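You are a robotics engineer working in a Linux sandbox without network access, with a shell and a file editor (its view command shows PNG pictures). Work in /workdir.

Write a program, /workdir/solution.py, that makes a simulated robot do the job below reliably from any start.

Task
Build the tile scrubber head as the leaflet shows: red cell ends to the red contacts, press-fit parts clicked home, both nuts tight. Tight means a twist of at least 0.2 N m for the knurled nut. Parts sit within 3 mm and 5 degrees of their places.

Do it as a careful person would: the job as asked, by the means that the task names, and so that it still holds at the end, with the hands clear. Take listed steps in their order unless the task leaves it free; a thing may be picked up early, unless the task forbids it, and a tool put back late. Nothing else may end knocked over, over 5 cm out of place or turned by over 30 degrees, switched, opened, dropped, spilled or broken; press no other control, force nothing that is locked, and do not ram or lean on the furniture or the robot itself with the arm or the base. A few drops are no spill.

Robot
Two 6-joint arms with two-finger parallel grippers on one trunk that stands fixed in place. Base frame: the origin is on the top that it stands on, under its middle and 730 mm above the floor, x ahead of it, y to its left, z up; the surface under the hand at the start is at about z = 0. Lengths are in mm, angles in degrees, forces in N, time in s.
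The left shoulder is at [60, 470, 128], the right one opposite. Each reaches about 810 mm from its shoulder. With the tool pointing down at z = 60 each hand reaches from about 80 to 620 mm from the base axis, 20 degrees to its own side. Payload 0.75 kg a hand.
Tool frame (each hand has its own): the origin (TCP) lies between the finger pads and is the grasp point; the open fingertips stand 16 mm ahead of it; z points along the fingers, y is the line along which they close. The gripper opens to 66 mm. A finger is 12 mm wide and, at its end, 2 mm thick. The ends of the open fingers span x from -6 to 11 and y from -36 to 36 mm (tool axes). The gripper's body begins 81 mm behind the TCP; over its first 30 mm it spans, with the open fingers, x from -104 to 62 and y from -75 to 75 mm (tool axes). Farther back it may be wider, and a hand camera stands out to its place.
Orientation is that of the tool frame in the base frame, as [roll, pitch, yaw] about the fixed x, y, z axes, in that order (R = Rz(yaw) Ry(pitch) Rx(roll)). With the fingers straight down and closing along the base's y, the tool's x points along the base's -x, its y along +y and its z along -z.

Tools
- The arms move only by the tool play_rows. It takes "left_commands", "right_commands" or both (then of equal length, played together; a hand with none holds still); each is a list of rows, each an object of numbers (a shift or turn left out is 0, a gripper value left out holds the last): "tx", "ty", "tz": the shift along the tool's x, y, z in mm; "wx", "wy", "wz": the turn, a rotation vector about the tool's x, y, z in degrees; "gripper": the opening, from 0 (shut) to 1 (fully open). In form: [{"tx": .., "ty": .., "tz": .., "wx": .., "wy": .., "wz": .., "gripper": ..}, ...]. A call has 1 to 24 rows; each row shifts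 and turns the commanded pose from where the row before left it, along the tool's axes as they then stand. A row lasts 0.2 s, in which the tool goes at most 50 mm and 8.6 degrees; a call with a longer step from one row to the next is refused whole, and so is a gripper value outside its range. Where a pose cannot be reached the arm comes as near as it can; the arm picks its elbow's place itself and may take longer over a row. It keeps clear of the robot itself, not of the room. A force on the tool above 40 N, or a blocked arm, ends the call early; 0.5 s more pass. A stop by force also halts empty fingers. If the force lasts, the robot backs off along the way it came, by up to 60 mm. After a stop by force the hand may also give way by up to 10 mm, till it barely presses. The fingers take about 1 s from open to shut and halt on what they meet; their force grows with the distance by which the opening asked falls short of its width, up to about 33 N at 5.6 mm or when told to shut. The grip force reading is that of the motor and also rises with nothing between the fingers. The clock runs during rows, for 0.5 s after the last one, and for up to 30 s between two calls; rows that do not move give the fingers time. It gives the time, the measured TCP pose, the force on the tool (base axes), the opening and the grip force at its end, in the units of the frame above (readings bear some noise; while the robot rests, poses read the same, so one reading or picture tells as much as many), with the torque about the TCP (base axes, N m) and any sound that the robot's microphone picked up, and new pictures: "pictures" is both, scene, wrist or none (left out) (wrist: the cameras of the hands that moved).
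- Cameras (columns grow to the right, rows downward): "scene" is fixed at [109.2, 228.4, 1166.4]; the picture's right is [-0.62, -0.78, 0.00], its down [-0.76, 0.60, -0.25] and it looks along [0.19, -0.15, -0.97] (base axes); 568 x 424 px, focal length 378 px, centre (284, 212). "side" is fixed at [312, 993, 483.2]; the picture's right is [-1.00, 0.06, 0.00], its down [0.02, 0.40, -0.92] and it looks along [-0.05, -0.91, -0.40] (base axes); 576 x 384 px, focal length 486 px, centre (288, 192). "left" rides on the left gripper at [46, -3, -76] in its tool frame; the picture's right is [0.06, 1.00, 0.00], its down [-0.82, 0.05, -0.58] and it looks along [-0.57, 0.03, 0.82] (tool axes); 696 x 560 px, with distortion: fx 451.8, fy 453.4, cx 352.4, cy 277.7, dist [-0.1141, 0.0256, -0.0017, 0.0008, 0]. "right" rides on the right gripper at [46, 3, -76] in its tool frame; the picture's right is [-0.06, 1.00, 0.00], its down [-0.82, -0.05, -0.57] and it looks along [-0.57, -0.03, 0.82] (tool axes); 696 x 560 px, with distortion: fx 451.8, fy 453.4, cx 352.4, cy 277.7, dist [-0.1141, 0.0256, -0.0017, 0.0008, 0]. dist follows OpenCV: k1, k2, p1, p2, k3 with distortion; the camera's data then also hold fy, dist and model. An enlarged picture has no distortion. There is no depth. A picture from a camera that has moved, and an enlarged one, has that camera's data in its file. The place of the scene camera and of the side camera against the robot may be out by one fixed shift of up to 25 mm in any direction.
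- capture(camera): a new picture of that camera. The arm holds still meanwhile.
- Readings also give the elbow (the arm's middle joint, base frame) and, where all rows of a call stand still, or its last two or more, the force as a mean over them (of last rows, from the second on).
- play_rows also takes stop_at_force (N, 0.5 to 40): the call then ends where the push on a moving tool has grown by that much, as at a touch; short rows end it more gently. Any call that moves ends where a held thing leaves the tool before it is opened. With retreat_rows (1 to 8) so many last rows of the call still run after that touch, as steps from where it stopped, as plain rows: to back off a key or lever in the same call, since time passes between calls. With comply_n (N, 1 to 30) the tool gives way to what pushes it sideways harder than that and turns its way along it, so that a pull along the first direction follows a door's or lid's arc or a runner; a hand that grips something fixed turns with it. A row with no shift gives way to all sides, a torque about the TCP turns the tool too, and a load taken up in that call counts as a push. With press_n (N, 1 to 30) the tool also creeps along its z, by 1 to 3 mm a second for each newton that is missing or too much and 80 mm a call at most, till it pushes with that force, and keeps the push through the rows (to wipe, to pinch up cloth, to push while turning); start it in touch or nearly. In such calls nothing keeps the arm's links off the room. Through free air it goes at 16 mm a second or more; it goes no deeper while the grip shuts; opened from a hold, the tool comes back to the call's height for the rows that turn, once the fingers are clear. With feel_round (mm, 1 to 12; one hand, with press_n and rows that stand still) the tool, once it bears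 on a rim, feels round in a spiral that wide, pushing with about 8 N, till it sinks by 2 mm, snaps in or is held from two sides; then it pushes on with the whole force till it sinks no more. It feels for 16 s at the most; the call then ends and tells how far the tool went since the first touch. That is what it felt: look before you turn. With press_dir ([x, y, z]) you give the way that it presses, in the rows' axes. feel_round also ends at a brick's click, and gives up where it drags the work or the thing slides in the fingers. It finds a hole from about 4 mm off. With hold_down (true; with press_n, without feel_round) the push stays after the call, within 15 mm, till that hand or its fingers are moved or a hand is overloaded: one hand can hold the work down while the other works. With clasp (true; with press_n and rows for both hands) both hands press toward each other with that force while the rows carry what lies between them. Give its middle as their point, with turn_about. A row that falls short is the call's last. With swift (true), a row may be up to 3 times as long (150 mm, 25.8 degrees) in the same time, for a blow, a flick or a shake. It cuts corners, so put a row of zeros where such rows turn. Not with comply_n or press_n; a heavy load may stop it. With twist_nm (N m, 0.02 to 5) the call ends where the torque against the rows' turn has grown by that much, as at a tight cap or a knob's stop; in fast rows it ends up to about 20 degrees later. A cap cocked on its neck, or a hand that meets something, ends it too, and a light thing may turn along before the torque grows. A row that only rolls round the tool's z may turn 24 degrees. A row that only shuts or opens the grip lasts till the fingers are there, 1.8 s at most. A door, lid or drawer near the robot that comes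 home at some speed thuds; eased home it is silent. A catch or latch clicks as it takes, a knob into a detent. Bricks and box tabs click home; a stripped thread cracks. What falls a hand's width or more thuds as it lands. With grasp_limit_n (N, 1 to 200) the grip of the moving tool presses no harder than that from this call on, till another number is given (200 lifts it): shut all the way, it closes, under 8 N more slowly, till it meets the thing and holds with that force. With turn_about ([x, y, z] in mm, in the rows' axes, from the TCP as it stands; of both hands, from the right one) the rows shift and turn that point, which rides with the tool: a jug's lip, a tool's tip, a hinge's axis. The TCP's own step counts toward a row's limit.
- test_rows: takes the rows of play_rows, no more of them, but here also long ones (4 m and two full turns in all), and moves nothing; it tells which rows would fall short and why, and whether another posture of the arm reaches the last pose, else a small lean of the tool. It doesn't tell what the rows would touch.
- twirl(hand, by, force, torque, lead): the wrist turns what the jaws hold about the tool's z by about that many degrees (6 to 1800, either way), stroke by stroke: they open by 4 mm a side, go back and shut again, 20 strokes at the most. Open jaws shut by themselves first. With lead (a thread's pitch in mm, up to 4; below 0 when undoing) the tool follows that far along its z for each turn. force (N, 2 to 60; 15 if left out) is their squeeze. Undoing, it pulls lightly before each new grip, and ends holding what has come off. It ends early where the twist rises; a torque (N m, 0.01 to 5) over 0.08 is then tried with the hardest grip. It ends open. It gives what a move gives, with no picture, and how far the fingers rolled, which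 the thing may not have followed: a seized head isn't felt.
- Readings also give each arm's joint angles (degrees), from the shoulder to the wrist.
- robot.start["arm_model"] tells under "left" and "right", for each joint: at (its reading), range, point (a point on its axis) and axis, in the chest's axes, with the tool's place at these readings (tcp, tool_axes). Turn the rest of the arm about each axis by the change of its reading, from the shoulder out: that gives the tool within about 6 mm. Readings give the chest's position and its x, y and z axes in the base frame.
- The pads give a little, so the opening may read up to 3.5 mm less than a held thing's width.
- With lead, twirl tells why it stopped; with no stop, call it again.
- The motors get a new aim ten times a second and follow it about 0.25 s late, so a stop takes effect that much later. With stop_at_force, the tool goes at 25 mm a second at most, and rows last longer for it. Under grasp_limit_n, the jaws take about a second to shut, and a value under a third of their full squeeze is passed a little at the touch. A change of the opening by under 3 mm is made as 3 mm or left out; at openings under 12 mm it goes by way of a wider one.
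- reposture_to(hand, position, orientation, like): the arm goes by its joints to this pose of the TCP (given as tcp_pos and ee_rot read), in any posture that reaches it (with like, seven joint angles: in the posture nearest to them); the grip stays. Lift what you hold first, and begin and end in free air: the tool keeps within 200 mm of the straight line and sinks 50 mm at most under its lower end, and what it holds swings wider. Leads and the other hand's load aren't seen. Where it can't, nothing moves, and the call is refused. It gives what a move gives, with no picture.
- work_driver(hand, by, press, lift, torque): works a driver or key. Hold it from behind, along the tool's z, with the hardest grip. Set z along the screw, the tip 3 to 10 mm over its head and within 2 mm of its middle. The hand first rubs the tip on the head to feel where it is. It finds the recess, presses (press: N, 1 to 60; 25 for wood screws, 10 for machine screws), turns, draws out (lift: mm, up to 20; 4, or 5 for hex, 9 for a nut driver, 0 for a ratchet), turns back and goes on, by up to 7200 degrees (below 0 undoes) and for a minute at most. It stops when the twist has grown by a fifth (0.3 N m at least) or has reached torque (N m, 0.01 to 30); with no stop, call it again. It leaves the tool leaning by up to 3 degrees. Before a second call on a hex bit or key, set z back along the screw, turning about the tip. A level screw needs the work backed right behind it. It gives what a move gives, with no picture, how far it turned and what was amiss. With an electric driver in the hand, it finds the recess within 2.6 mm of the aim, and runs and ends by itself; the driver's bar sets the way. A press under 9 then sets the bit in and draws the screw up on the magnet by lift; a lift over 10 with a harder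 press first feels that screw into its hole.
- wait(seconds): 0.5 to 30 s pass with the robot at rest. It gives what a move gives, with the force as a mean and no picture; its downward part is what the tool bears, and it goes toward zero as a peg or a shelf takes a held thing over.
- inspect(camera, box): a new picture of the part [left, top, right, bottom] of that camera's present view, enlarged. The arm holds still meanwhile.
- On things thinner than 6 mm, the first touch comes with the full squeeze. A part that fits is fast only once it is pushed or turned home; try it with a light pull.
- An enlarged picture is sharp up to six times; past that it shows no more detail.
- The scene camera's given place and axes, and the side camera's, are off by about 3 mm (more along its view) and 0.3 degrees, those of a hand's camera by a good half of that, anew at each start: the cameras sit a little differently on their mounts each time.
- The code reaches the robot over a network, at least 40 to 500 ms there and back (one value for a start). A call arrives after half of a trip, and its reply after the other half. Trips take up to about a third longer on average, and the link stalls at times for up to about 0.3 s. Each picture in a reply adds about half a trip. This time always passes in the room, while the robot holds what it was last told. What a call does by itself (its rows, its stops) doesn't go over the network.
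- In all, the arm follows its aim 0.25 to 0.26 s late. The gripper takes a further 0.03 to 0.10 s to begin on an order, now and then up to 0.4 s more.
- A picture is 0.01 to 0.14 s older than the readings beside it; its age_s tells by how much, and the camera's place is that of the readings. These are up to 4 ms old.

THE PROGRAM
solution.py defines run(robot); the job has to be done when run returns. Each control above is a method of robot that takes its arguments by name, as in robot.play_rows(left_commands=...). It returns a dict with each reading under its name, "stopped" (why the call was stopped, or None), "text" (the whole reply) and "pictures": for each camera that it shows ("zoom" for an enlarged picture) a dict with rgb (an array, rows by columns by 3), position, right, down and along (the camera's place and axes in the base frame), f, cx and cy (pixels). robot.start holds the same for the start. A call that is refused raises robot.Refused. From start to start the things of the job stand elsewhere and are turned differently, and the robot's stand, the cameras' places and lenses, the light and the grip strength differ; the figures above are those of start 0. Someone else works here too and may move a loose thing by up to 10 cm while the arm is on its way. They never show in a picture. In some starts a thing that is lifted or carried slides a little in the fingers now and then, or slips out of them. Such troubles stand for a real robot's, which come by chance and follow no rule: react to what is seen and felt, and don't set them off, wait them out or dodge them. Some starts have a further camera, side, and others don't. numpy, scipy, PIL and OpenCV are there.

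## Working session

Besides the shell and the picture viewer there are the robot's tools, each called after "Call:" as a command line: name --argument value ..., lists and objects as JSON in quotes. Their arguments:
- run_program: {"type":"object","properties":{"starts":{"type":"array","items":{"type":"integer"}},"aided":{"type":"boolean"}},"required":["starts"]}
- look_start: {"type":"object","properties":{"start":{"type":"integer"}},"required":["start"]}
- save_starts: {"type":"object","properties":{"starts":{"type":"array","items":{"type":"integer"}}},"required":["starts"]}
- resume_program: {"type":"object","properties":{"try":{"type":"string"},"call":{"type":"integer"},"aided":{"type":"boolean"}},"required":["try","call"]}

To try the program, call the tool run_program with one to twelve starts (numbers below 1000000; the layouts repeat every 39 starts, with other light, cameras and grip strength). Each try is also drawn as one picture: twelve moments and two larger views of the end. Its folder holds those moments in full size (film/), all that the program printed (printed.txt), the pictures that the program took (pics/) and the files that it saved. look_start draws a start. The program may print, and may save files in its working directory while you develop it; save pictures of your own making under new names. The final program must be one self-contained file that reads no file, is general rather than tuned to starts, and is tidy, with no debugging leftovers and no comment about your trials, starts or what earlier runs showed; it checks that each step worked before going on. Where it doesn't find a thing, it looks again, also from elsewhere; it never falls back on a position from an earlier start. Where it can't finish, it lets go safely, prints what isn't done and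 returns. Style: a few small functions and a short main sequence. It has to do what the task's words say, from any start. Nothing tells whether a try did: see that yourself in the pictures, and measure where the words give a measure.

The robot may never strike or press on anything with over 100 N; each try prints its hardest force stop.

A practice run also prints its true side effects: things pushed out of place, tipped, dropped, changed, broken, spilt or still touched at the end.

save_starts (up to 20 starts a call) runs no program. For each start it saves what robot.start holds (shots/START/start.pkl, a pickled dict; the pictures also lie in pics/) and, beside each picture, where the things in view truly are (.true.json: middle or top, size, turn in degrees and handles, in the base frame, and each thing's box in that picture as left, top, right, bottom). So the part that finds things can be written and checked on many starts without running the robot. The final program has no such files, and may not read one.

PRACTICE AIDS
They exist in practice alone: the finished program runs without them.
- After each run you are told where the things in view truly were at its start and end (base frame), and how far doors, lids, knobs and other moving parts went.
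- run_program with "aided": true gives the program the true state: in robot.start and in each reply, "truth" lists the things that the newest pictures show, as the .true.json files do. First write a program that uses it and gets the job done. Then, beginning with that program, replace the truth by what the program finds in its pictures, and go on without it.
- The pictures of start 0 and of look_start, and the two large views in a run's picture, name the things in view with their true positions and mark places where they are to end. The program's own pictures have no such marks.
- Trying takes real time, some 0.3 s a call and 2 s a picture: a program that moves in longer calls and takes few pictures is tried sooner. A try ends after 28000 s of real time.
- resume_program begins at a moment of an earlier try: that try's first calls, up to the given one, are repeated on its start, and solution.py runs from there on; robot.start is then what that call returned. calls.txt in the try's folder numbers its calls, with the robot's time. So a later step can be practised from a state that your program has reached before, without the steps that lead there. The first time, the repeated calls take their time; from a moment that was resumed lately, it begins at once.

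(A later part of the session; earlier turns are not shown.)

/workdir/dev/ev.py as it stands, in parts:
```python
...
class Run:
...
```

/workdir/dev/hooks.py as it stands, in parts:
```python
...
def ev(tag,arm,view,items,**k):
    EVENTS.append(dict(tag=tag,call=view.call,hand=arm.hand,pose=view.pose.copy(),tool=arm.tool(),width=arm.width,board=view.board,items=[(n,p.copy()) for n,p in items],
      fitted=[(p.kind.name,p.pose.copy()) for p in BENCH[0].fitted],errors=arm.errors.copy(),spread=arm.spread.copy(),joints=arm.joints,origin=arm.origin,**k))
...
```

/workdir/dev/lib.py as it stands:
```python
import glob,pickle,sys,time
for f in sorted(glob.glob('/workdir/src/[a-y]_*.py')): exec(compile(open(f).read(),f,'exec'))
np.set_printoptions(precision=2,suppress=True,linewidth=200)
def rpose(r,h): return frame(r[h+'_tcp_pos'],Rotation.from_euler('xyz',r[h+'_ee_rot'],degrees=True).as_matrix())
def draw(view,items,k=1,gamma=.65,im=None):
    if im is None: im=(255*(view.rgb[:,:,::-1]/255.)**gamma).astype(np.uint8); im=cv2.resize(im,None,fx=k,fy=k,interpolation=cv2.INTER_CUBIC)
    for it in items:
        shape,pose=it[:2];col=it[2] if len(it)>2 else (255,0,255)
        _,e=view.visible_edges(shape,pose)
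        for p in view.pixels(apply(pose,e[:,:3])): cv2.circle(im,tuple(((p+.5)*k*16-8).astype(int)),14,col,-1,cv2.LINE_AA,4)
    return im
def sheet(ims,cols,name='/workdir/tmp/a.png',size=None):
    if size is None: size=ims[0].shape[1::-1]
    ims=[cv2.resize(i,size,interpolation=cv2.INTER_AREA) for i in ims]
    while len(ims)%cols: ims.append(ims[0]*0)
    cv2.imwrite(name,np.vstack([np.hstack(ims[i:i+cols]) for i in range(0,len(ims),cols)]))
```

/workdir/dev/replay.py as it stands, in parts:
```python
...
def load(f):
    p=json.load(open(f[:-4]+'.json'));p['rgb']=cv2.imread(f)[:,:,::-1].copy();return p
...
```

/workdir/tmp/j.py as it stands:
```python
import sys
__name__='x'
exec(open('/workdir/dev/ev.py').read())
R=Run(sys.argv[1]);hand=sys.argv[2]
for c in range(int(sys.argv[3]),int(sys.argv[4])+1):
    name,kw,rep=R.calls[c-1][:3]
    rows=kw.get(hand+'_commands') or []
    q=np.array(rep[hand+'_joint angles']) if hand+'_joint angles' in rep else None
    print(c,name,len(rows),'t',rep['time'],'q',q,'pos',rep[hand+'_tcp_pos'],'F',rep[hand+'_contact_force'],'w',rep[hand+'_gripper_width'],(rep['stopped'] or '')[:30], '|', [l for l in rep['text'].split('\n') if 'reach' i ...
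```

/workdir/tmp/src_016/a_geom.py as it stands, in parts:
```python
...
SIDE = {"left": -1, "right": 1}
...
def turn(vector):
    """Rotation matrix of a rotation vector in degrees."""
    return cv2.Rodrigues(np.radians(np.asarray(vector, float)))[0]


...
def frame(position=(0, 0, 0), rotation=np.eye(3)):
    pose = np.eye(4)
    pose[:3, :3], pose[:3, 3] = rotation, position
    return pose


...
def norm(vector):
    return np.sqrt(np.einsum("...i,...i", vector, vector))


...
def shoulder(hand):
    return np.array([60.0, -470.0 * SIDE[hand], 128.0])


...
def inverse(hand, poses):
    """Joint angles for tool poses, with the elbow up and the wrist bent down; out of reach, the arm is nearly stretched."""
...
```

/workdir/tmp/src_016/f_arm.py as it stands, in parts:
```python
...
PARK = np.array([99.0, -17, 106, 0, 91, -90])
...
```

```bash
cd /workdir; cat src/g_plan.py | cut -c1-200; cat src/a_geom.py | sed -n '/^SIDE/,$p' | cut -c1-180
```

```text
# ---------------------------------------------------------------- choosing grips

Grips = collections.namedtuple("Grips", "poses widths costs")  # poses of the tool in the part's frame
REGRIP = 7.0
SLANTS = np.array([frame((PAD, 0, TIP - 5 - 0.1 * abs(roll)), rx(roll) @ rz(spin)) @ frame((-PAD, 0, 5 - TIP))
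                   for roll in range(-20, 21, 10) for spin in range(-20, 21, 10)])


class Ground:
    """The terrain that a hand has to clear, with a tight and a roomy margin."""

    def __init__(self, terrain):
        self.tight, self.roomy = terrain.grown(2), terrain.grown(6)


@functools.cache
def grips_of(kind):
    """All ways to hold a part by its handles; the cost grows as the pads' hold gets shorter."""
    found = []
    for handle in kind.handles:
        anchors = np.linspace(handle.low + 3.5, handle.high - 3, 2 + (handle.high - handle.low > 12))
        fingers = FINGER_POINTS + np.outer(np.sign(FINGER_POINTS[:, 1]), (0, handle.width / 2 + 1.5, 0))
        for pitch, anchor, depth in itertools.product(np.arange(-180, 180, 7.5), anchors, (2.2, 6)):
            tool = frame(anchor * UP, ry(180 + pitch)) @ frame((-PAD, 0, depth - TIP))
            x, _, z = apply(inv(tool), np.outer(np.arange(handle.low + 0.25, handle.high, 0.5), UP)).T
            hold = 0.5 * np.sum((z < TIP) & (z > -TIP) & (np.abs(x - PAD) < 5 + 0.18 * (TIP - z)))
            tool = handle.pose @ tool
            if hold > 3.5 and kind.rough.depth_of(apply(tool, fingers)).max() < -0.6:
                shallow = depth < 3 and abs(math.sin(math.radians(pitch))) > 0.3
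                found.append((tool, handle.width, handle.cost + 5 * max(0, 1 - hold / 12) ** 2 + shallow))
    return Grips(*map(np.array, zip(*found)))


def slanted(grips):
    """Each grip with each of the slants, for a part that lies where no square grip reaches it."""
    poses = (grips.poses[:, None] @ SLANTS).reshape(-1, 4, 4)
    amiss = norm(norm(SLANTS[:, :3, :3] - np.eye(3)))
    return Grips(poses, np.repeat(grips.widths, len(SLANTS)), (grips.costs[:, None] + 12 * amiss).ravel())


def posture_costs(arm, tools):
    """How awkward each tool pose is for the arm; infinite outside its joints' ranges."""
    joints = arm.solve(tools)
    crowding = np.maximum(0, 1 - np.minimum(joints - LOWEST, HIGHEST - joints) / 15)
    skyward = np.maximum(0, tools[..., 2, :3] @ arm.mount[:3, 2] + 0.6)
    costs = 2 * (crowding ** 2).sum(axis=-1) + (joints[..., 3] / 50) ** 2 + 3 * skyward + (tools[..., 2, 1] / 0.3) ** 2
    return np.where((crowding < 1).all(axis=-1), costs, np.inf)


def grip_costs(arm, kind, placings, grips, ground, seat=None, slack=0.0):
    """For each placing (they differ in yaw and place only) and each grip: the least cost, and the spin that has it."""
    local = kind.spins[:, None] @ grips.poses
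    first, widths = placings[0] @ local, np.broadcast_to(grips.widths, local.shape[:2])
    usable = (first[..., 2, 2] < -0.46) & (np.abs(first[..., 2, 1]) < 0.36)
    own = Terrain([(kind.rough, placings[0])]).grown(2)
    usable[usable] = np.minimum(headroom(own, first[usable], FINGER_POINTS, widths[usable] + 12),
                                headroom(own, first[usable], BODY_POINTS)) > 0.7 - slack
    tools = placings[:, None] @ local[usable]
    tilts = np.degrees(np.arccos(np.minimum(-tools[..., 2, 2], 1)))
    costs = (posture_costs(arm, tools) + posture_costs(arm, frame(UP * (seat.depth + 22 - 5 * slack if seat else 30)) @ tools)) / 2 + (tilts / 30) ** 2
    if seat:
        costs += (tilts / 30) ** 2 + (np.maximum(0, tilts - (5 if kind is NUT else 25)) / 8) ** 2
    reached = np.isfinite(costs)
    tools, openings = tools[reached], np.broadcast_to(widths[usable] + (5 if seat else 10), costs.shape)[reached]
    height = np.minimum(headroom(ground.tight, tools, FINGER_POINTS, openings), headroom(ground.roomy, tools, BODY_POINTS))
    cramped = headroom(ground.roomy, tools, FINGER_POINTS, openings) < np.minimum(height - 1, 2)
    costs[reached] += np.where(height > 0.7 - slack, 1.5 * cramped + 0.8 * np.maximum(0, 2.5 - height), np.inf)
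    table = np.full((len(placings), *usable.shape), np.inf)
    table[:, usable] = costs
    return table.min(axis=1), table.argmin(axis=1)


class Route:
    """The cheapest way for a part to its seat: straight there, or by setting it down and taking it anew."""

    def __init__(self, seat, grounds, spot):
        self.seat, self.kind, self.grounds, self.spot = seat, seat.kind, grounds, spot
        self.grips = grips_of(self.kind)
        self.final = {arm: self.costs(arm, seat.pose[None], seat=seat)[0][0] for arm in grounds}

    def costs(self, arm, placings, grips=None, **options):
        return grip_costs(arm, self.kind, placings, grips or self.grips, self.grounds[arm], **options)

    def stages(self):
        """For each of the part's rests, its placings at the free spot."""
        stages = [posed(self.kind, self.spot, self.kind.headings(rest, 30)) for rest in self.kind.rests]
        for placings in stages:
            placings[:, 2, 3] += self.spot[2] - apply(placings[0], self.kind.corners)[:, 2].min()
        return stages

    def onward(self):
        """The cost that remains with each grip of each arm, and from each placing at the free spot."""
        tables = {arm: np.vstack([self.costs(arm, placings)[0] for placings in self.stages]) for arm in self.grounds}
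        held = self.final
        for _ in range(3):
            lying = REGRIP + np.min([tables[arm] + self.grips.costs + held[arm] for arm in tables], axis=(0, 2))
            held = {arm: np.minimum(self.final[arm], (tables[arm] + lying[:, None]).min(axis=0)) for arm in tables}
        return held, lying

    def pick(self, pose, favourite=None, loyalty=3.0):
        """Cost, arm, tool pose and width of the best grip on a part at this pose; of a favourite (arm, tool pose), the arm counts so much."""
        def best(grips, remaining, slack=0.0):
            options = []
            for arm in self.grounds:
                (costs,), (spins,) = self.costs(arm, pose[None], grips, slack=slack)
                tools = pose @ self.kind.spins[spins] @ grips.poses
                total = costs + grips.costs + np.repeat(remaining[arm], len(costs) // len(remaining[arm]))
                if favourite:
                    total += loyalty * (arm is not favourite[0]) + np.minimum(norm(norm(tools[:, :3, :3] - favourite[1][:3, :3])), 1)
                options.append((total.min(), arm, tools[total.argmin()], grips.widths[total.argmin()]))
            return min(options, key=lambda option: option[0])

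        choice = best(self.grips, self.final)
        if choice[0] > REGRIP + 5:
            choice = best(self.grips, self.onward[0])
        return choice if np.isfinite(choice[0]) else best(slanted(self.grips), self.onward[0], 1.0)

    def place(self, arm):
        """Where the part in this hand goes next, and whether that is its seat."""
        grip = Grips(inv(arm.hold)[None], np.array([arm.width + 1]), None)
        (cost,), (spin,) = self.costs(arm, self.seat.pose[None], grip, seat=self.seat, slack=4.0)
        if cost[0] > REGRIP + 4:
            costs, spins = (np.concatenate(column)[:, 0] for column in zip(*(self.costs(arm, p, grip, slack=2.5) for p in self.stages)))
            costs = costs + self.onward[1]
            if costs.min() < cost[0]:
                return np.vstack(self.stages)[costs.argmin()] @ self.kind.spins[spins[costs.argmin()]], False
        if not np.isfinite(cost[0]):
            raise Setback("there is no way to set the part down as it is held")
        return self.seat.pose @ self.kind.spins[spin[0]], True
SIDE = {"left": -1, "right": 1}
UPPER_ARM, ELBOW_OFFSET, FOREARM, WRIST_TO_TCP = 300.0, 60.0, 300.0, 200.0


def turn(vector):
    """Rotation matrix of a rotation vector in degrees."""
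    return cv2.Rodrigues(np.radians(np.asarray(vector, float)))[0]


def turn_of(rotation):
    """Rotation vector, in degrees, of a rotation matrix."""
    return Rotation.from_matrix(rotation[:3, :3]).as_rotvec(degrees=True)


def rx(angle):
    return turn([angle, 0, 0])


def ry(angle):
    return turn([0, angle, 0])


def rz(angle):
    return turn([0, 0, angle])


def frame(position=(0, 0, 0), rotation=np.eye(3)):
    pose = np.eye(4)
    pose[:3, :3], pose[:3, 3] = rotation, position
    return pose


def inv(pose):
    return frame(-pose[:3, :3].T @ pose[:3, 3], pose[:3, :3].T)


def apply(pose, points):
    return np.asarray(points, float) @ pose[:3, :3].T + pose[:3, 3]


def shifted(pose, shift):
    return frame(pose[:3, 3] + shift, pose[:3, :3])


def nudged(pose, step):
    """The pose after a shift and a turn about its own origin, both along the outer axes."""
    return frame(pose[:3, 3] + step[:3], turn(step[3:]) @ pose[:3, :3])


def gap(pose, goal):
    """The step that `nudged` needs to bring pose to goal."""
    return np.r_[goal[:3, 3] - pose[:3, 3], turn_of(goal[:3, :3] @ pose[:3, :3].T)]


def norm(vector):
    return np.sqrt(np.einsum("...i,...i", vector, vector))


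def unit(vector):
    return vector / np.maximum(norm(vector), 1e-9)[..., None]


def tilt_of(pose):
    return math.degrees(math.acos(np.clip(pose[2, 2], -1, 1)))


def shoulder(hand):
    return np.array([60.0, -470.0 * SIDE[hand], 128.0])


def forward(hand, joints):
    """Tool pose, and a point and the direction of each joint's axis."""
    side, rotation, point = SIDE[hand], np.eye(3), shoulder(hand)
    spin, bend = np.array([0.0, 0.0, side]), np.array([0.0, 1.0, 0.0])
    links = [(spin, (0, 0, 0)), (bend, (ELBOW_OFFSET, 0, UPPER_ARM)), (bend, (0, 0, FOREARM)),
             (spin, (0, 0, 0)), (bend, (0, 0, 0)), (spin, (0, 0, WRIST_TO_TCP))]
    points, axes = [], []
    for angle, (axis, link) in zip(joints, links):
        points.append(point)
        axes.append(rotation @ axis)
        rotation = rotation @ turn(axis * angle)
        point = point + rotation @ link
    return frame(point, rotation), np.array(points), np.array(axes)


def jacobian(hand, joints, point):
    """Shift (mm) and turn (degrees) of a point that rides with the tool, for one degree of each joint."""
    _, points, axes = forward(hand, joints)
    return np.vstack([np.radians(np.cross(axes, point - points)).T, axes.T])


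def inverse(hand, poses):
    """Joint angles for tool poses, with the elbow up and the wrist bent down; out of reach, the arm is nearly stretched."""
    side = SIDE[hand]
    x, y, z = np.moveaxis(poses[..., :3, 3] - WRIST_TO_TCP * poses[..., :3, 2] - shoulder(hand), -1, 0)
    upper, crank = math.hypot(UPPER_ARM, ELBOW_OFFSET), math.atan2(ELBOW_OFFSET, UPPER_ARM)
    cosine = (x * x + y * y + z * z - upper ** 2 - FOREARM ** 2) / (2 * upper * FOREARM)
    bend, heading = np.arccos(np.clip(cosine, -0.99, 0.99)), np.arctan2(y, x)
    lean = np.arctan2(np.hypot(x, y), z) - np.arctan2(FOREARM * np.sin(bend), upper + FOREARM * np.cos(bend)) - crank
    pitch = lean + bend + crank
    across = np.stack([-np.sin(heading), np.cos(heading), 0 * heading], -1)
    along = np.stack([np.cos(heading) * np.sin(pitch), np.sin(heading) * np.sin(pitch), np.cos(pitch)], -1)
    wrist = np.stack([np.cross(across, along), across, along], -2) @ poses[..., :3, :3]
    return np.degrees(np.stack([
        side * heading, lean, bend + crank, side * np.arctan2(wrist[..., 1, 2], wrist[..., 0, 2]),
        np.arccos(np.clip(wrist[..., 2, 2], -1, 1)), side * np.arctan2(wrist[..., 2, 1], -wrist[..., 2, 0])], -1))
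```

```bash
cd /workdir; python3 tmp/j.py 016:18 left 396 414 | cut -c1-150; grep END runs/016_start{18,15,3,8,14,16}/trace.txt | cut -c1-230
```

```text
396 play_rows 10 t 943.0 q [ 48.4  50.5   0.   35.7   2.7  84.4 150.6] pos [452.4, 14.2, 96.2] F [17.5, -20.0, 13.1] w 35.4  | []
397 play_rows 4 t 944.5 q [ 48.4  50.5   0.   35.    2.5  84.9 150.7] pos [452.7, 14.1, 99.6] F [-7.9, 9.0, -7.8] w 35.1  | []
398 play_rows 2 t 945.8 q [ 48.5  50.5   0.   35.    2.6  85.  150.7] pos [452.3, 13.8, 100.1] F [-10.4, 10.8, -0.9] w 24.4  | []
399 play_rows 2 t 947.0 q [ 48.5  50.6   0.   34.1   2.9  85.9 131.3] pos [450.9, 13.7, 102.9] F [-13.8, 13.9, -4.6] w 24.6  | []
400 play_rows 2 t 948.1 q [ 48.5  50.7   0.   33.5   3.   86.6 111.4] pos [449.7, 13.4, 105.5] F [-20.0, 20.9, -10.1] w 24.9  | []
401 play_rows 2 t 949.2 q [48.6 50.9  0.  32.9  3.  87.1 91.7] pos [449.4, 13.0, 106.5] F [-13.7, 14.6, -9.3] w 24.9  | []
402 play_rows 2 t 950.3 q [48.6 51.2  0.  31.9  3.1 88.1 71.4] pos [448.6, 13.1, 108.4] F [-16.5, 18.7, -7.3] w 24.9  | []
403 play_rows 2 t 951.4 q [48.7 51.2  0.  31.7  3.1 88.3 51.7] pos [448.0, 12.9, 109.7] F [-4.0, 4.8, -3.4] w 24.9  | []
404 play_rows 2 t 952.5 q [48.7 51.5  0.  30.9  3.2 89.  31.4] pos [447.4, 12.7, 111.0] F [-22.1, 22.7, -12.4] w 24.9  | []
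405 play_rows 2 t 953.8 q [48.8 51.8  0.  30.1  3.1 89.7 11.2] pos [446.5, 12.5, 112.2] F [-21.9, 23.8, -12.6] w 24.6  | []
406 play_rows 2 t 954.9 q [48.8 52.   0.  29.4  3.1 90.3 -8.6] pos [445.9, 12.3, 113.1] F [-0.2, -1.6, -3.5] w 24.4  | []
407 play_rows 2 t 956.0 q [ 48.9  52.3   0.   28.6   3.1  90.9 -28.5] pos [445.0, 12.1, 113.9] F [-1.0, 0.3, -3.1] w 24.1  | []
408 play_rows 2 t 957.1 q [ 48.9  52.4   0.   28.5   3.2  91.  -48.5] pos [444.6, 12.0, 114.2] F [-2.9, 1.6, -3.3] w 24.1  | []
409 play_rows 2 t 958.2 q [ 49.   52.6   0.   27.7   3.2  91.9 -68.4] pos [443.4, 11.8, 115.8] F [-16.2, 16.1, -7.9] w 24.1  | []
410 play_rows 2 t 959.3 q [ 49.   52.6   0.   27.8   3.2  91.8 -88.3] pos [443.6, 12.0, 114.9] F [-9.5, 8.8, -6.7] w 24.4  | []
411 play_rows 2 t 960.4 q [  49.    52.8    0.    27.5    3.    92.2 -108.4] pos [443.3, 12.5, 115.0] F [7.8, -10.5, 1.9] w 24.4  | []
412 play_rows 2 t 961.5 q [  49.    53.1    0.    26.9    3.    92.6 -128.7] pos [444.0, 13.0, 114.8] F [11.1, -12.7, 2.7] w 24.4  | []
413 play_rows 2 t 962.8 q [  48.9   53.8    0.    25.9    2.9   93.2 -148.9] pos [444.9, 13.5, 113.5] F [8.1, -6.6, 0.3] w 24.4  | []
414 play_rows 16 t 966.9 q [ 48.9  53.8   0.   25.4   2.8  93.5 150.5] pos [445.4, 13.9, 115.6] F [-5.8, 6.0, -2.5] w 35.4  | []
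runs/016_start18/trace.txt: 631 1474.6 END cpu 193 wall 14076 [[[-0.02, -2.47, -0.64, -0.09, -0.29, -0.37], [0.39, -0.44, 0.06, 0.17, 0.14, 0.05]], [[-0.18, -2.59, -0.54, -0.24, -0.18, -0.23], [0.17, -0.18, 0.14, 0.06, -0.17, 0.19
runs/016_start15/trace.txt: 534 1188.1 END cpu 143 wall 9621 [[[-0.12, -2.15, -0.81, -0.18, -0.33, -0.27], [0.16, -0.64, 0.09, 0.11, 0.22, 0.24]], [[-0.16, -2.22, -0.78, -0.21, -0.27, -0.2], [0.11, -0.3, 0.16, 0.22, 0.24, 0.18]]]
runs/016_start3/trace.txt: 742 1797.8 END cpu 262 wall 13491 [[[-0.06, -2.11, -0.73, -0.07, -0.41, -0.27], [0.3, -0.43, 0.05, 0.27, 0.28, 0.18]], [[-0.13, -2.09, -0.64, -0.13, -0.23, 0.06], [0.3, -0.79, 0.17, 0.17, 0.16, 0.33]]]
runs/016_start8/trace.txt: 563 1365.9 END cpu 200 wall 10901 [[[-0.27, -2.28, -0.89, -0.05, 0.06, -0.25], [0.1, -0.2, -0.06, 0.34, 0.46, 0.1]], [[-0.24, -2.56, -0.67, -0.18, -0.27, -0.01], [0.15, -0.52, 0.15, 0.14, 0.11, 0.22]]]
runs/016_start14/trace.txt: 596 1426.4 END cpu 169 wall 11601 [[[-0.15, -2.43, -0.8, -0.09, -0.49, -0.04], [0.15, -0.1, 0.2, 0.21, 0.18, 0.22]], [[-0.19, -2.51, -0.64, -0.09, -0.25, -0.13], [0.1, -0.38, 0.18, 0.2, 0.13, 0.16]]]
runs/016_start16/trace.txt: 574 1253.8 END cpu 159 wall 10544 [[[-0.18, -2.14, -0.58, -0.12, -0.45, -0.26], [0.16, -0.31, 0.21, 0.11, -0.02, 0.15]], [[-0.26, -2.47, -0.78, -0.1, -0.15, -0.21], [0.09, -0.52, 0.06, 0.09, 0.2, 0.14]]
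```

```bash
cd /workdir; grep END runs/016_start17/trace.txt | cut -c1-260; cat tmp/t7.py | head -30; python3 tmp/j.py 016:17 left 249 262 | cut -c1-130
```

```text
 377  993.3 END cpu 230 wall 6959 [[[-0.23, -2.06, -1.4, -0.12, 0.4, -0.56], [0.0, 0.27, -0.37, 0.17, 0.85, 0.13]], [[-0.18, -2.21, -0.64, -0.07, -0.33, -0.1], [0.12, -0.44, 0.1, 0.15, 0.05, 0.09]]]
__name__='x'
exec(open('/workdir/dev/ev.py').read())
name,c0,c1=sys.argv[1],int(sys.argv[2]),int(sys.argv[3])
R=Run(name);e=[e for e in R.events if e['call']<c0 and e['tag']=='hold'][-1];h=e['hand'];kind=KINDS[e['items'][0][0]];hold=inv(e['tool'])@e['items'][0][1]
# commanded pose from the last reposture
i=max(i for i in range(c0) if R.calls[i][0]=='reposture_to' and R.calls[i][1]['hand']==h);k=R.calls[i][1]
T=frame(k['position'],Rotation.from_euler('xyz',k['orientation'],degrees=True).as_matrix())
ter=Terrain([(BOARD,np.eye(4)),(HOUSING,np.eye(4))]+[(KINDS[n].rough,p) for n,p in e['fitted']]).grown(6)
for j in range(i+1,c1):
    n,k,r=R.calls[j]
    for row in k.get(h+'_commands',[]):
        T=T@frame([row.get(a,0) for a in('tx','ty','tz')],turn(np.array([row.get(a,0) for a in('wx','wy','wz')])))
        if j+1>=c0:
            q=inverse(h,T);q=q-LAGS.mean(0)*burden(q);W=shifted(forward(h,q+e['errors'][:6])[0],e['errors'][6:9]-e['origin'])
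            print(j+1,q.round(),W[:3,3].round(),'fing %.0f body %.0f load %.0f'%(headroom(ter,W,FINGER_POINTS,27),headroom(ter,W,BODY_POINTS),headroom(ter,W,apply(hold,kind.skin).astype(np.float32))))
    if j+1>=c0: print('  reply',r['time'],r[h+'_joint angles'],[x for x in r['text'].split('\n') if 'row' in x or 'slow' in x or 'long' in x][:2])
249 play_rows 4 t 688.0 q [ 48.9  43.4   0.   46.3   5.8  85.1 137.3] pos [418.1, 29.5, 108.8] F [-0.5, 1.8, 3.7] w 11.1  | []
250 play_rows 7 t 691.1 q [ 48.9  45.6   0.   44.6   4.4  86.9 137.7] pos [420.4, 33.3, 95.6] F [-11.3, 13.1, -1.6] w 11.1  | []
251 play_rows 7 t 694.3 q [ 48.8  44.9   0.   45.8   5.1  85.6 137.8] pos [419.7, 31.9, 95.7] F [-3.6, 2.3, 4.1] w 11.1  | []
252 play_rows 7 t 697.4 q [ 48.8  44.6   0.   46.8   4.9  84.8 137.7] pos [420.2, 32.8, 94.3] F [-17.1, 17.2, -2.4] w 11.1  | []
253 play_rows 7 t 700.6 q [ 48.8  44.    0.   47.8   5.2  84.  137.6] pos [419.2, 33.0, 94.9] F [-13.5, 13.6, -2.5] w 11.1  | []
254 play_rows 7 t 703.8 q [ 48.8  43.4   0.   48.6   4.8  83.1 137.3] pos [420.6, 33.0, 96.5] F [-3.9, 2.6, 2.9] w 11.1  | []
255 play_rows 7 t 707.0 q [ 48.7  43.3   0.   49.5   5.1  82.1 137.2] pos [420.7, 32.6, 93.3] F [7.7, -8.2, 5.0] w 11.1  | []
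256 play_rows 6 t 710.1 q [ 48.9  43.6   0.   47.7   4.6  84.1 137.4] pos [420.1, 33.3, 99.1] F [-15.7, 20.4, -5.3] w 11.1  | []
257 play_rows 7 t 713.5 q [ 48.9  43.3   0.   49.    4.4  83.  137.6] pos [420.0, 34.2, 95.2] F [-5.8, 7.0, 2.0] w 11.1  | []
258 play_rows 10 t 716.4 q [ 48.9  43.3   0.   45.6   4.1  87.3 138.3] pos [418.9, 37.0, 112.8] F [-1.4, 1.1, 3.0] w 11.1  | []
259 play_rows 6 t 719.3 q [ 49.   43.4   0.   47.8   4.5  84.2 137.8] pos [419.5, 33.5, 100.3] F [0.9, 0.3, 4.6] w 11.1  | []
260 play_rows 7 t 722.5 q [ 48.9  43.2   0.   48.8   4.3  83.1 137.5] pos [420.4, 33.5, 97.4] F [-1.3, -0.6, 4.7] w 11.1  | []
261 play_rows 7 t 725.8 q [ 48.9  42.5   0.   50.4   4.7  81.6 137.4] pos [419.7, 33.2, 95.9] F [1.7, -2.7, 5.0] w 11.1  | []
262 play_rows 7 t 729.0 q [ 49.1  44.    0.   47.7   4.2  84.1 137.8] pos [419.5, 32.9, 95.1] F [-16.2, 19.3, -4.6] w 11.1  | []
```

```bash
cd /workdir; grep -c REACH runs/016_start*/trace.txt | tr '\n' ' '; echo; grep -n -e REACH -e STOPPED -e PART runs/016_start17/trace.txt | cut -c1-140 | head -30; python3 - <<'E'
import pickle,re
for s in (17,3,10):
  L=pickle.load(open(f'/workdir/runs/016_start{s}/log.pkl','rb'))
  seen=set()
  for i,(n,k,r) in enumerate(L['calls'],1):
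    if n!='play_rows': continue
    l=r['text'].split('\n')[0]
    key=re.sub(r'[\d.]+','#',l)[:80]
    if key not in seen or 'reach' in l: seen.add(key);print(s,i,l[:260])
E
```

```text
runs/016_start1/trace.txt:0 runs/016_start10/trace.txt:0 runs/016_start13/trace.txt:0 runs/016_start14/trace.txt:0 runs/016_start15/trace.txt:0 runs/016_start16/trace.txt:0 runs/016_start17/trace.txt:0 runs/016_start18/trace.txt:0 runs/016_start3/trace.txt:0 runs/016_start5/trace.txt:0 runs/016_start7/trace.txt:0 runs/016_start8/trace.txt:0 
8:  24   73.0 PART 0 fuse cpu 25
77:  68  184.6 PART 1 control module cpu 32
104:  85  229.4 STOPPED stopped in row 3 (right hand): the force on the tool passed its limit at 40 N (the reading
108:  86  232.3 PART 2 motor cpu 35
119: 119  310.6 PART 2 motor cpu 92
198: 162  453.8 PART 3 cell cpu 106
208: 170  471.7 STOPPED stopped in row 5 (left hand): the held thing left the tool; the commanded pose is now the 
212: 186  483.7 PART 3 cell cpu 123
237: 198  531.4 PART 4 cell cpu 126
264: 211  569.3 PART 5 idler gear cpu 131
300: 226  623.0 PART 6 idler gear cpu 141
328: 237  657.2 PART 7 pinion cpu 147
378: 258  716.4 PART 7 pinion cpu 159
419: 284  765.6 PART 7 pinion cpu 179
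466: 303  830.0 PART 7 pinion cpu 186
505: 328  871.4 PART 7 pinion cpu 202
557: 351  947.8 PART 7 pinion cpu 212
17 15 time: 38.1
3 15 time: 36.2
10 15 time: 39.6
```

```bash
cd /workdir; cat > tmp/t9.py <<'E'
# aim (from rows since last reposture) minus joints, per call
__name__='x'
exec(open('/workdir/dev/ev.py').read())
name,h,c0,c1=sys.argv[1],sys.argv[2],int(sys.argv[3]),int(sys.argv[4])
R=Run(name);T=None
for j in range(c1):
    n,k,r=R.calls[j]
    if n=='reposture_to' and k['hand']==h:
        T=frame(k['position'],Rotation.from_euler('xyz',k['orientation'],degrees=True).as_matrix())
        if j+1>=c0: print(j+1,'reposture',r[h+'_joint angles'],r['text'].split('\n')[-1][:100])
    rows=k.get(h+'_commands',[])
    for row in rows:
        T=T@frame([row.get(a,0) for a in('tx','ty','tz')],turn(np.array([row.get(a,0) for a in('wx','wy','wz')])))
    if j+1>=c0 and rows:
        q=np.delete(r[h+'_joint angles'],2);print(j+1,len(rows),'t %.1f'%r['time'],q,(inverse(h,T)-q).round(2).tolist(),(r['stopped'] or '')[:20])
E
python3 tmp/t9.py 016:17 left 162 256 | cut -c1-130 | awk 'NR<14 || NR%2==0'; python3 - <<'E'
import pickle
L=pickle.load(open('/workdir/runs/016_start17/log.pkl','rb'))
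print(L['calls'][249][2]['text'][:900])
E
```

```text
162 9 t 453.8 [50.5 44.8 46.  -0.1 83.8  0.1] [-0.02, -2.52, -1.82, 0.11, 0.84, -0.06] 
163 13 t 457.5 [ 62.   22.5  81.5   0.7  77.8 -28.8] [-0.11, 0.14, -0.61, 0.14, 0.08, -0.23] 
164 9 t 461.1 [ 60.8  24.1  89.9   3.1  64.1 -30.4] [-0.29, -0.14, -0.07, 0.24, -0.31, -0.24] 
165 1 t 462.9 [ 60.8  24.2  90.3   3.2  63.7 -30.4] [-0.29, -0.24, -0.47, 0.14, 0.09, -0.24] 
166 2 t 464.0 [ 61.7  27.   87.5   0.4  67.  -28.2] [0.15, 0.29, -1.37, 0.01, 0.73, 0.0] 
167 6 t 465.9 [ 61.9  27.   87.6   0.5  66.3 -28.3] [-0.02, 0.03, -0.45, 0.35, 0.07, -0.35] 
168 1 t 467.0 [ 61.9  27.   87.6   0.8  66.3 -28.7] [-0.02, 0.03, -0.45, 0.05, 0.07, 0.05] 
169 9 t 469.6 [ 61.8  25.3  85.8   0.6  70.3 -28.7] [-0.03, -2.61, -0.86, 0.2, 0.13, -0.07] 
170 10 t 471.7 [ 59.4  24.   79.9   3.1  75.1 -31.7] [-10.17, 16.29, -25.24, 9.21, 19.3, -9.84] stopped in row 5 (le
171 13 t 475.4 [ 59.6  19.5  74.3   2.5  82.5 -31. ] [-11.79, 22.36, -35.55, 10.51, 23.3, -8.81] 
172 19 t 480.1 [102.1 -19.4 106.9  -2.4  90.2 -87.1] [-35.6, 6.87, -16.37, 15.2, 16.79, -33.19] 
173 reposture [99.2, -17.0, 0.0, 106.6, -0.2, 90.9, -89.9] stops so far: 1, the hardest at 40 N
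175 4 t 483.7 [ 98.8 -16.8 105.8   0.1  91.2 -90.2] [-0.05, -0.08, -0.62, 0.09, 0.11, -0.11] 
187 20 t 506.9 [ 61.9  23.9  79.1   0.6  78.5 -28.4] [-0.15, -0.49, 0.11, 0.18, -0.2, 0.06] 
189 1 t 511.8 [ 61.9  27.5  84.8   0.6  70.2 -28.5] [0.16, -0.47, -0.17, 0.02, -0.14, 0.3] 
191 1 t 514.2 [ 61.9  28.1  86.6   0.7  67.1 -28.4] [-0.04, -0.23, -0.12, 0.12, -0.04, 0.34] 
193 10 t 519.9 [ 54.5  32.6  68.7   0.2  79.6 -35.7] [-0.48, -0.32, -0.68, 0.15, 0.18, -0.45] 
195 9 t 525.8 [ 54.3  34.4  69.1   0.2  78.7 -35.5] [-0.07, 0.22, -0.5, -0.07, 0.48, 0.13] 
197 2 t 528.4 [ 54.4  34.9  69.6   0.1  77.9 -35.5] [-0.08, 0.86, 0.31, -0.02, 0.4, 0.04] 
199 21 t 536.7 [ 98.9 -17.  106.   -0.1  90.9 -90. ] [0.22, -1.66, -0.07, -0.07, 0.36, -0.3] 
214 20 t 585.3 [ 16.7  19.4  86.2   0.8  75.9 132.5] [-0.15, -0.06, -1.12, -0.02, 0.36, 0.66] 
216 1 t 592.6 [16.7 24.5 90.4  0.5 66.8 12.6] [-0.01, -0.04, -0.39, -0.04, 0.2, -0.04] 
218 1 t 594.8 [16.8 25.4 91.   0.4 65.3 13. ] [0.19, -0.03, -0.26, -0.05, 0.04, 0.32] 
220 24 t 603.3 [ 53.   45.5  42.9   0.   92.4 -82.6] [0.18, 0.54, -2.62, 0.19, 1.33, 0.11] 
222 7 t 609.8 [ 53.   45.4  44.8   0.5  90.8 -82.1] [-0.4, -0.05, -1.5, 0.34, 0.33, 0.09] 
224 7 t 616.5 [ 53.   46.   45.1   0.4  89.6 -82.1] [-0.16, -0.07, -0.16, 0.13, 0.53, 0.17] 
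226 11 t 623.0 [ 53.   46.5  40.9   0.3  94.  -82. ] [-0.08, 0.01, -1.7, -0.01, 0.94, 0.06] 
228 6 t 633.5 [  4.3  10.7 112.1   1.3  51.7  -4.5] [-0.0, -0.32, 0.14, -0.11, -0.23, 0.56] 
230 2 t 636.0 [  4.5  11.6 112.8   0.9  49.7  -3.7] [0.28, -0.25, 0.06, -0.06, 0.01, 0.37] 
232 8 t 639.6 [  4.5   9.7 110.9   0.7  54.1  -3.7] [0.06, -2.43, -0.72, 0.08, 0.35, 0.23] 
234 7 t 647.5 [54.8 47.8 40.2  0.4 85.5 -5.7] [-0.17, 0.08, -1.68, -0.02, 0.85, 0.63] 
236 4 t 653.2 [54.9 53.  32.7  0.1 91.2 -5.3] [0.17, 1.69, -3.06, 0.09, 2.39, 0.42] 
238 17 t 662.3 [ 13.6  38.6  56.5  -5.2  92.7 -46.9] [-0.0, 0.16, -1.26, 0.04, 0.75, 0.03] 
240 1 t 667.9 [ 13.   40.4  63.7  -5.   83.4 -46.6] [-0.07, -0.05, -0.92, 0.06, 0.52, 0.21] 
242 2 t 670.9 [ 13.1  41.   63.9  -5.   82.3 -46.6] [0.17, -0.19, -1.1, -0.06, 0.29, 0.28] 
244 6 t 674.8 [ 13.   40.4  64.9  -5.   81.6 -46.6] [-0.06, -0.23, -0.97, -0.11, 0.21, -0.04] 
246 1 t 678.0 [ 13.1  39.9  65.5  -5.2  80.8 -46.7] [0.18, 0.01, -1.16, 0.04, 0.54, 0.21] 
248 24 t 686.5 [ 48.7  39.   45.8   5.7  85.5 137.2] [0.14, -0.18, -1.57, 0.02, 0.65, 0.65] 
250 7 t 691.1 [ 48.9  45.6  44.6   4.4  86.9 137.7] [-0.17, 0.62, -2.96, -0.01, 1.58, 0.6] 
252 7 t 697.4 [ 48.8  44.6  46.8   4.9  84.8 137.7] [-0.37, 0.12, -1.6, 0.48, 0.56, -0.34] 
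254 7 t 703.8 [ 48.8  43.4  48.6   4.8  83.1 137.3] [-0.06, 0.07, -1.36, -0.09, 0.51, 0.07] 
256 6 t 710.1 [ 48.9  43.6  47.7   4.6  84.1 137.4] [0.15, 0.51, -2.63, -0.2, 1.33, 0.71] 
time: 691.1
left_tcp_pos: [420.4, 33.3, 95.6]
left_ee_rot: [178.7, -5.1, -91.0]
left_contact_force: [-11.3, 13.1, -1.6]
left_moment: [-0.11, 0.06, 0.0]
left_gripper_width: 11.1
left_finger_force: 33.1
left_joint angles: [48.9, 45.6, 0.0, 44.6, 4.4, 86.9, 137.7]
left_elbow: [228.0, 276.9, 296.1]
right_tcp_pos: [18.2, -207.6, 242.2]
right_ee_rot: [-179.6, 0.1, 9.3]
right_contact_force: [0.6, 0.2, 0.0]
right_moment: [0.0, -0.02, 0.0]
right_gripper_width: 23.5
right_finger_force: 0.1
right_joint angles: [99.0, -17.9, 0.0, 106.0, 0.0, 91.5, -90.3]
right_elbow: [66.1, -504.9, 432.0]
left joints allow a turn about the tool's z of: [310.0, -30.0]
chest position: [-0.0, 0.0, 128.2]
chest axes: [[1.0, 0.0, 0.0], [0.0, 1.0, 0.0], [0.0, 0.0, 1.0]]
stops so far: 1, the hardest at 40 N
```

```bash
cd /workdir; cat > tmp/t10.py <<'E'
# per start/hand: regress the residual lag on a world offset of the commanded pose
__name__='x'
exec(open('/workdir/dev/ev.py').read())
np.set_printoptions(precision=2,suppress=True,linewidth=200)
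for name in sys.argv[1:]:
  R=Run(name)
  for h in SIDE:
    T=None;D=[];dq=[]
    for j,(n,k,r) in enumerate(R.calls):
        if r.get('stopped'): T=None
        if n=='reposture_to' and k['hand']==h: T=frame(k['position'],Rotation.from_euler('xyz',k['orientation'],degrees=True).as_matrix())
        rows=k.get(h+'_commands',[])
        if T is None or not rows: continue
        for row in rows: T=T@frame([row.get(a,0) for a in('tx','ty','tz')],turn(np.array([row.get(a,0) for a in('wx','wy','wz')])))
        P=frame(r[h+'_tcp_pos'],Rotation.from_euler('xyz',r[h+'_ee_rot'],degrees=True).as_matrix());q=inverse(h,P)
        dq.append(np.r_[q[2],q-np.delete(r[h+'_joint angles'],2)]);D.append(np.r_[q[2],inverse(h,T)-q])
    D=np.array(D);dq=np.array(dq)
    print(name,h,*['| J3<%d n%d %s'%(b,((D[:,0]<b)&(D[:,0]>a)).sum(),np.median(D[(D[:,0]<b)&(D[:,0]>a)][:,[2,3,5]],axis=0)) for a,b in((20,42),(42,55),(55,80),(80,140))],'pose-read',np.median(dq[dq[:,0]<55][:,[2,3,5]],axis=0))
E
python3 tmp/t10.py 016:{17,3,10,18,15,8,1,7} 2>&1 | grep -v -i -e warn -e 'ret ' -e '_mean'| cut -c1-230
```

```text
016:17 left | J3<42 n16 [-0.29 -1.17  0.5 ] | J3<55 n83 [ 0.42 -2.14  0.91] | J3<80 n82 [-0.06 -0.66  0.23] | J3<140 n73 [-0.15 -0.52  0.11] pose-read [-0.12  0.1   0.04]
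016:17 right | J3<42 n6 [-1.43  0.41 -0.49] | J3<55 n0 [nan nan nan] | J3<80 n20 [-0.15  0.08  0.05] | J3<140 n7 [-0.4  -0.13 -0.11] pose-read [-0.11  0.11  0.01]
016:3 left | J3<42 n112 [-1.37 -0.46  0.07] | J3<55 n178 [-0.73 -0.64  0.22] | J3<80 n74 [-0.43 -0.36  0.14] | J3<140 n127 [-0.23 -0.49  0.17] pose-read [-0.11  0.09  0.03]
016:3 right | J3<42 n23 [-0.58 -0.41  0.07] | J3<55 n18 [-0.57 -0.49  0.12] | J3<80 n41 [-0.49 -0.12  0.03] | J3<140 n50 [-0.31 -0.16  0.04] pose-read [-0.12  0.1  -0.01]
016:10 left | J3<42 n45 [-0.69 -0.6   0.02] | J3<55 n33 [-0.46 -0.08 -0.1 ] | J3<80 n38 [-0.38 -0.32  0.06] | J3<140 n61 [-0.26 -0.04 -0.08] pose-read [-0.14  0.13  0.  ]
016:10 right | J3<42 n106 [-0.99 -0.61  0.34] | J3<55 n46 [-0.11 -0.69  0.27] | J3<80 n101 [-1.15 -0.49  0.09] | J3<140 n55 [-0.37 -0.03 -0.12] pose-read [-0.13  0.12 -0.  ]
016:18 left | J3<42 n135 [-1.52  0.25 -0.5 ] | J3<55 n162 [-1.69 -0.06 -0.18] | J3<80 n71 [-0.4  -0.33  0.09] | J3<140 n78 [-0.46 -0.07  0.06] pose-read [-0.12  0.1   0.01]
016:18 right | J3<42 n37 [-0.86  0.11 -0.38] | J3<55 n5 [-0.98  0.22 -0.29] | J3<80 n22 [-0.15 -0.28  0.07] | J3<140 n33 [-0.22 -0.05 -0.13] pose-read [-0.17  0.21 -0.08]
016:15 left | J3<42 n58 [-1.41 -0.27  0.  ] | J3<55 n33 [-0.34 -0.68  0.2 ] | J3<80 n124 [-1.17 -0.61  0.33] | J3<140 n81 [-0.21 -0.29  0.17] pose-read [-0.12  0.12  0.02]
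016:15 right | J3<42 n35 [-0.48 -0.26  0.06] | J3<55 n7 [-0.5   0.08 -0.15] | J3<80 n21 [-0.28  0.19  0.05] | J3<140 n49 [-0.34  0.05 -0.15] pose-read [-0.19  0.22 -0.05]
016:8 left | J3<42 n104 [-1.4  -0.26 -0.12] | J3<55 n84 [-0.73 -0.47  0.3 ] | J3<80 n59 [-0.25 -0.35  0.27] | J3<140 n83 [-0.47 -0.22  0.13] pose-read [-0.11  0.11  0.02]
016:8 right | J3<42 n6 [-0.42 -0.66  0.24] | J3<55 n60 [-1.11 -0.4   0.14] | J3<80 n34 [-0.42 -0.15  0.06] | J3<140 n33 [-0.24 -0.19  0.15] pose-read [-0.11  0.09  0.01]
016:1 left | J3<42 n44 [-0.14 -0.65  0.22] | J3<55 n80 [-0.1  -0.65  0.31] | J3<80 n42 [-0.15 -0.63  0.13] | J3<140 n63 [-0.1  -0.39 -0.01] pose-read [-0.15  0.16 -0.03]
016:1 right | J3<42 n84 [-1.28 -0.51  0.13] | J3<55 n73 [-0.67 -0.6   0.17] | J3<80 n118 [-1.42 -0.27  0.02] | J3<140 n47 [-0.4  -0.22 -0.07] pose-read [-0.12  0.1   0.02]
016:7 left | J3<42 n35 [-0.99  0.62 -0.4 ] | J3<55 n47 [-0.46 -0.1  -0.02] | J3<80 n46 [-0.44  0.05 -0.06] | J3<140 n46 [-0.22  0.09  0.07] pose-read [-0.14  0.12 -0.02]
016:7 right | J3<42 n62 [-1.26 -0.15 -0.04] | J3<55 n39 [-0.34 -0.06 -0.05] | J3<80 n108 [-1.23 -0.43  0.15] | J3<140 n54 [-0.29 -0.12  0.01] pose-read [-0.09  0.06  0.04]
```

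```bash
cd /workdir; cat > tmp/t11.py <<'E'
__name__='x'
exec(open('/workdir/dev/ev.py').read())
np.set_printoptions(precision=2,suppress=True,linewidth=200)
def pose(r,h): return frame(r[h+'_tcp_pos'],Rotation.from_euler('xyz',r[h+'_ee_rot'],degrees=True).as_matrix())
def rad(h,T): return norm(T[:3,3]-200*T[:3,2]-shoulder(h))
rows_=[]
for name in sys.argv[1:]:
  R=Run(name)
  for h in SIDE:
    T=None;segs=[]
    for j,(n,k,r) in enumerate(R.calls):
        if r.get('stopped'): T=None
        if n=='reposture_to' and k['hand']==h:
            T=frame(k['position'],Rotation.from_euler('xyz',k['orientation'],degrees=True).as_matrix());segs.append((j+1,rad(h,pose(r,h))-rad(h,T),inverse(h,pose(r,h))-PARK,[]))
        rows=k.get(h+'_commands',[])
        if T is None or not rows: continue
        for row in rows: T=T@frame([row.get(a,0) for a in('tx','ty','tz')],turn(np.array([row.get(a,0) for a in('wx','wy','wz')])))
        P=pose(r,h);q=inverse(h,P)
        if len(rows)>3: segs[-1][3].append((q[2],(inverse(h,T)-q)[2]+0.35,rad(h,P)-rad(h,T)))
    for c,e,dq,D in segs:
        D=np.array(D).reshape(-1,3);D=D[D[:,0]<60]
        if len(D)>7:
            slope=-303*np.sin(np.radians(D[:,0]-11.3)/2)*math.pi/180
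            d=np.median(-D[:,1]*slope);rows_.append((e,d));print(name,h,c,'after reposture %.1f'%e,dq,'n',len(D),'offset %.1f'%d)
rows_=np.array(rows_);print(np.corrcoef(rows_.T)[0,1],np.polyfit(*rows_.T,1),rows_.std(0))
E
python3 tmp/t11.py 016:{17,3,10,18,15,8,1,7,5,13,14,16} 2>&1 | cut -c1-130 | tail -62
```

```text
016:17 left 1 after reposture 0.5 [-0.33  1.59 -0.12  0.1   0.33 -0.04] n 15 offset 0.6
016:17 left 173 after reposture -2.5 [ 0.2  -0.1   0.64 -0.1  -0.04  0.1 ] n 73 offset -3.2
016:3 left 1 after reposture 0.2 [-0.06  1.27 -0.05 -0.09  0.17  0.34] n 98 offset -2.2
016:3 left 315 after reposture 0.4 [ 0.18 -0.03 -0.11 -0.3   0.24  0.08] n 18 offset -0.2
016:3 left 382 after reposture -0.9 [ 0.01 -0.17  0.22 -0.1  -0.15  0.11] n 32 offset -0.5
016:3 left 544 after reposture -1.2 [ 0.48 -0.08  0.3  -0.5  -0.21  0.67] n 51 offset 0.1
016:3 right 2 after reposture 0.1 [-0.12  1.37 -0.02 -0.09  0.15  0.28] n 15 offset -0.4
016:3 right 545 after reposture -0.2 [ 0.07 -0.12  0.05  0.    0.08 -0.13] n 21 offset 0.1
016:10 left 1 after reposture 0.8 [-0.04  1.56 -0.21 -0.09  0.25  0.46] n 33 offset -0.1
016:10 left 212 after reposture -0.8 [-0.    0.2   0.22  0.1   0.08  0.1 ] n 43 offset -0.3
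016:10 right 2 after reposture 0.7 [-0.5   1.55 -0.17  0.1   0.21 -0.  ] n 32 offset -1.1
016:10 right 213 after reposture -0.3 [ 0.18 -0.14  0.09 -0.2  -0.14  0.37] n 42 offset -0.2
016:18 left 91 after reposture -2.3 [ 0.09 -0.08  0.6  -0.1  -0.02  0.08] n 152 offset 0.4
016:18 right 92 after reposture -1.5 [ 0.26 -0.23  0.38 -0.2  -0.14  0.36] n 35 offset 0.6
016:15 left 1 after reposture 0.6 [-0.18  1.48 -0.16  0.01  0.37  0.32] n 9 offset -0.3
016:15 left 87 after reposture -1.2 [ 0.15  0.1   0.31 -0.1  -0.01  0.15] n 11 offset -0.8
016:15 left 203 after reposture -0.8 [ 0.05 -0.11  0.21  0.   -0.1   0.05] n 36 offset -0.9
016:15 left 452 after reposture -1.1 [ 0.13 -0.05  0.27 -0.1  -0.02  0.03] n 16 offset 0.3
016:15 right 370 after reposture 0.3 [ 0.4  -0.12 -0.09 -0.4  -0.09  0.39] n 14 offset -0.3
016:8 left 1 after reposture 0.2 [-0.19  1.61 -0.04  0.02  0.23  0.51] n 49 offset -0.5
016:8 left 288 after reposture -3.2 [-0.04 -0.25  0.81 -0.2  -0.16  0.06] n 35 offset 0.5
016:8 left 393 after reposture -0.2 [ 0.21  0.03  0.05 -0.2  -0.27  0.11] n 33 offset -0.8
016:8 right 2 after reposture 0.1 [-0.27  1.45 -0.02  0.    0.07  0.03] n 25 offset -0.5
016:8 right 394 after reposture 0.1 [-0.05  0.52 -0.04  0.    0.01  0.15] n 20 offset -0.1
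016:1 left 1 after reposture 0.7 [-0.28  1.54 -0.19  0.11  0.35  0.32] n 15 offset -0.2
016:1 left 119 after reposture -1.9 [ 0.18 -0.27  0.5  -0.   -0.03 -0.02] n 31 offset -0.5
016:1 left 259 after reposture -0.7 [ 0.2   0.22  0.18 -0.2   0.2   0.  ] n 53 offset -0.7
016:1 right 88 after reposture 0.2 [ 0.14 -0.21 -0.04 -0.1   0.06  0.04] n 9 offset 0.3
016:1 right 260 after reposture -3.0 [-0.32  1.5   0.77  0.19 -0.27 -0.22] n 61 offset -0.6
016:7 left 1 after reposture 0.8 [-0.07  1.55 -0.2   0.    0.25  0.13] n 47 offset 0.9
016:7 left 336 after reposture -3.5 [ 0.04 -0.24  0.9  -0.1  -0.46  0.14] n 18 offset -0.0
016:7 right 2 after reposture 1.6 [-0.29  1.77 -0.4   0.02  0.53  0.51] n 33 offset -0.1
016:7 right 337 after reposture -3.6 [ 0.28 -0.32  0.93 -0.2  -0.21  0.38] n 41 offset 0.3
016:5 left 103 after reposture -2.8 [ 0.11 -0.22  0.71 -0.1  -0.19  0.31] n 47 offset -1.5
016:5 left 347 after reposture -1.1 [ 0.17 -0.29  0.29 -0.2  -0.3   0.47] n 44 offset 0.2
016:5 right 2 after reposture 0.7 [-0.18  1.6  -0.18 -0.09  0.39  0.42] n 9 offset -0.2
016:5 right 104 after reposture -2.5 [-0.01 -0.42  0.63  0.1  -0.02 -0.11] n 29 offset -0.0
016:5 right 348 after reposture -2.8 [-0.26 -0.25  0.71 -0.   -0.17 -0.06] n 25 offset 0.2
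016:13 left 116 after reposture -1.8 [-0.06  0.31  0.46  0.1  -0.17 -0.06] n 58 offset -1.3
016:13 right 117 after reposture -1.4 [ 0.24 -0.11  0.36 -0.2  -0.05  0.04] n 59 offset -0.9
016:14 left 1 after reposture 0.4 [-0.13  1.47 -0.09  0.01  0.12  0.47] n 57 offset -0.9
016:14 left 377 after reposture -1.4 [ 0.25 -0.32  0.36 -0.2   0.06 -0.06] n 26 offset 0.4
016:14 left 443 after reposture -2.6 [ 0.3  -0.33  0.67 -0.3  -0.44  0.39] n 22 offset 0.3
016:14 right 2 after reposture 0.6 [-0.32  1.63 -0.16 -0.09  0.23  0.28] n 56 offset 0.6
016:14 right 444 after reposture -2.2 [ 0.14  0.21  0.57 -0.2  -0.18  0.14] n 24 offset 0.1
016:16 left 1 after reposture 1.4 [-0.34  1.71 -0.36  0.11  0.46  0.26] n 10 offset 0.4
016:16 left 78 after reposture -1.2 [ 0.24 -0.19  0.3  -0.2  -0.01  0.04] n 117 offset 0.7
016:16 left 394 after reposture -3.3 [ 0.31 -0.11  0.84 -0.3  -0.33  0.41] n 9 offset -0.1
016:16 left 486 after reposture -1.3 [-0.01 -0.01  0.33  0.2   0.28 -0.1 ] n 12 offset 0.1
016:16 right 395 after reposture -0.1 [ 0.02 -0.17  0.04  0.    0.04 -0.18] n 11 offset -0.0
016:16 right 487 after reposture -1.8 [ 0.3  -0.34  0.47 -0.4  -0.33  0.19] n 13 offset 0.1
0.04931992333936235 [ 0.03 -0.21] [1.38 0.74]
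```

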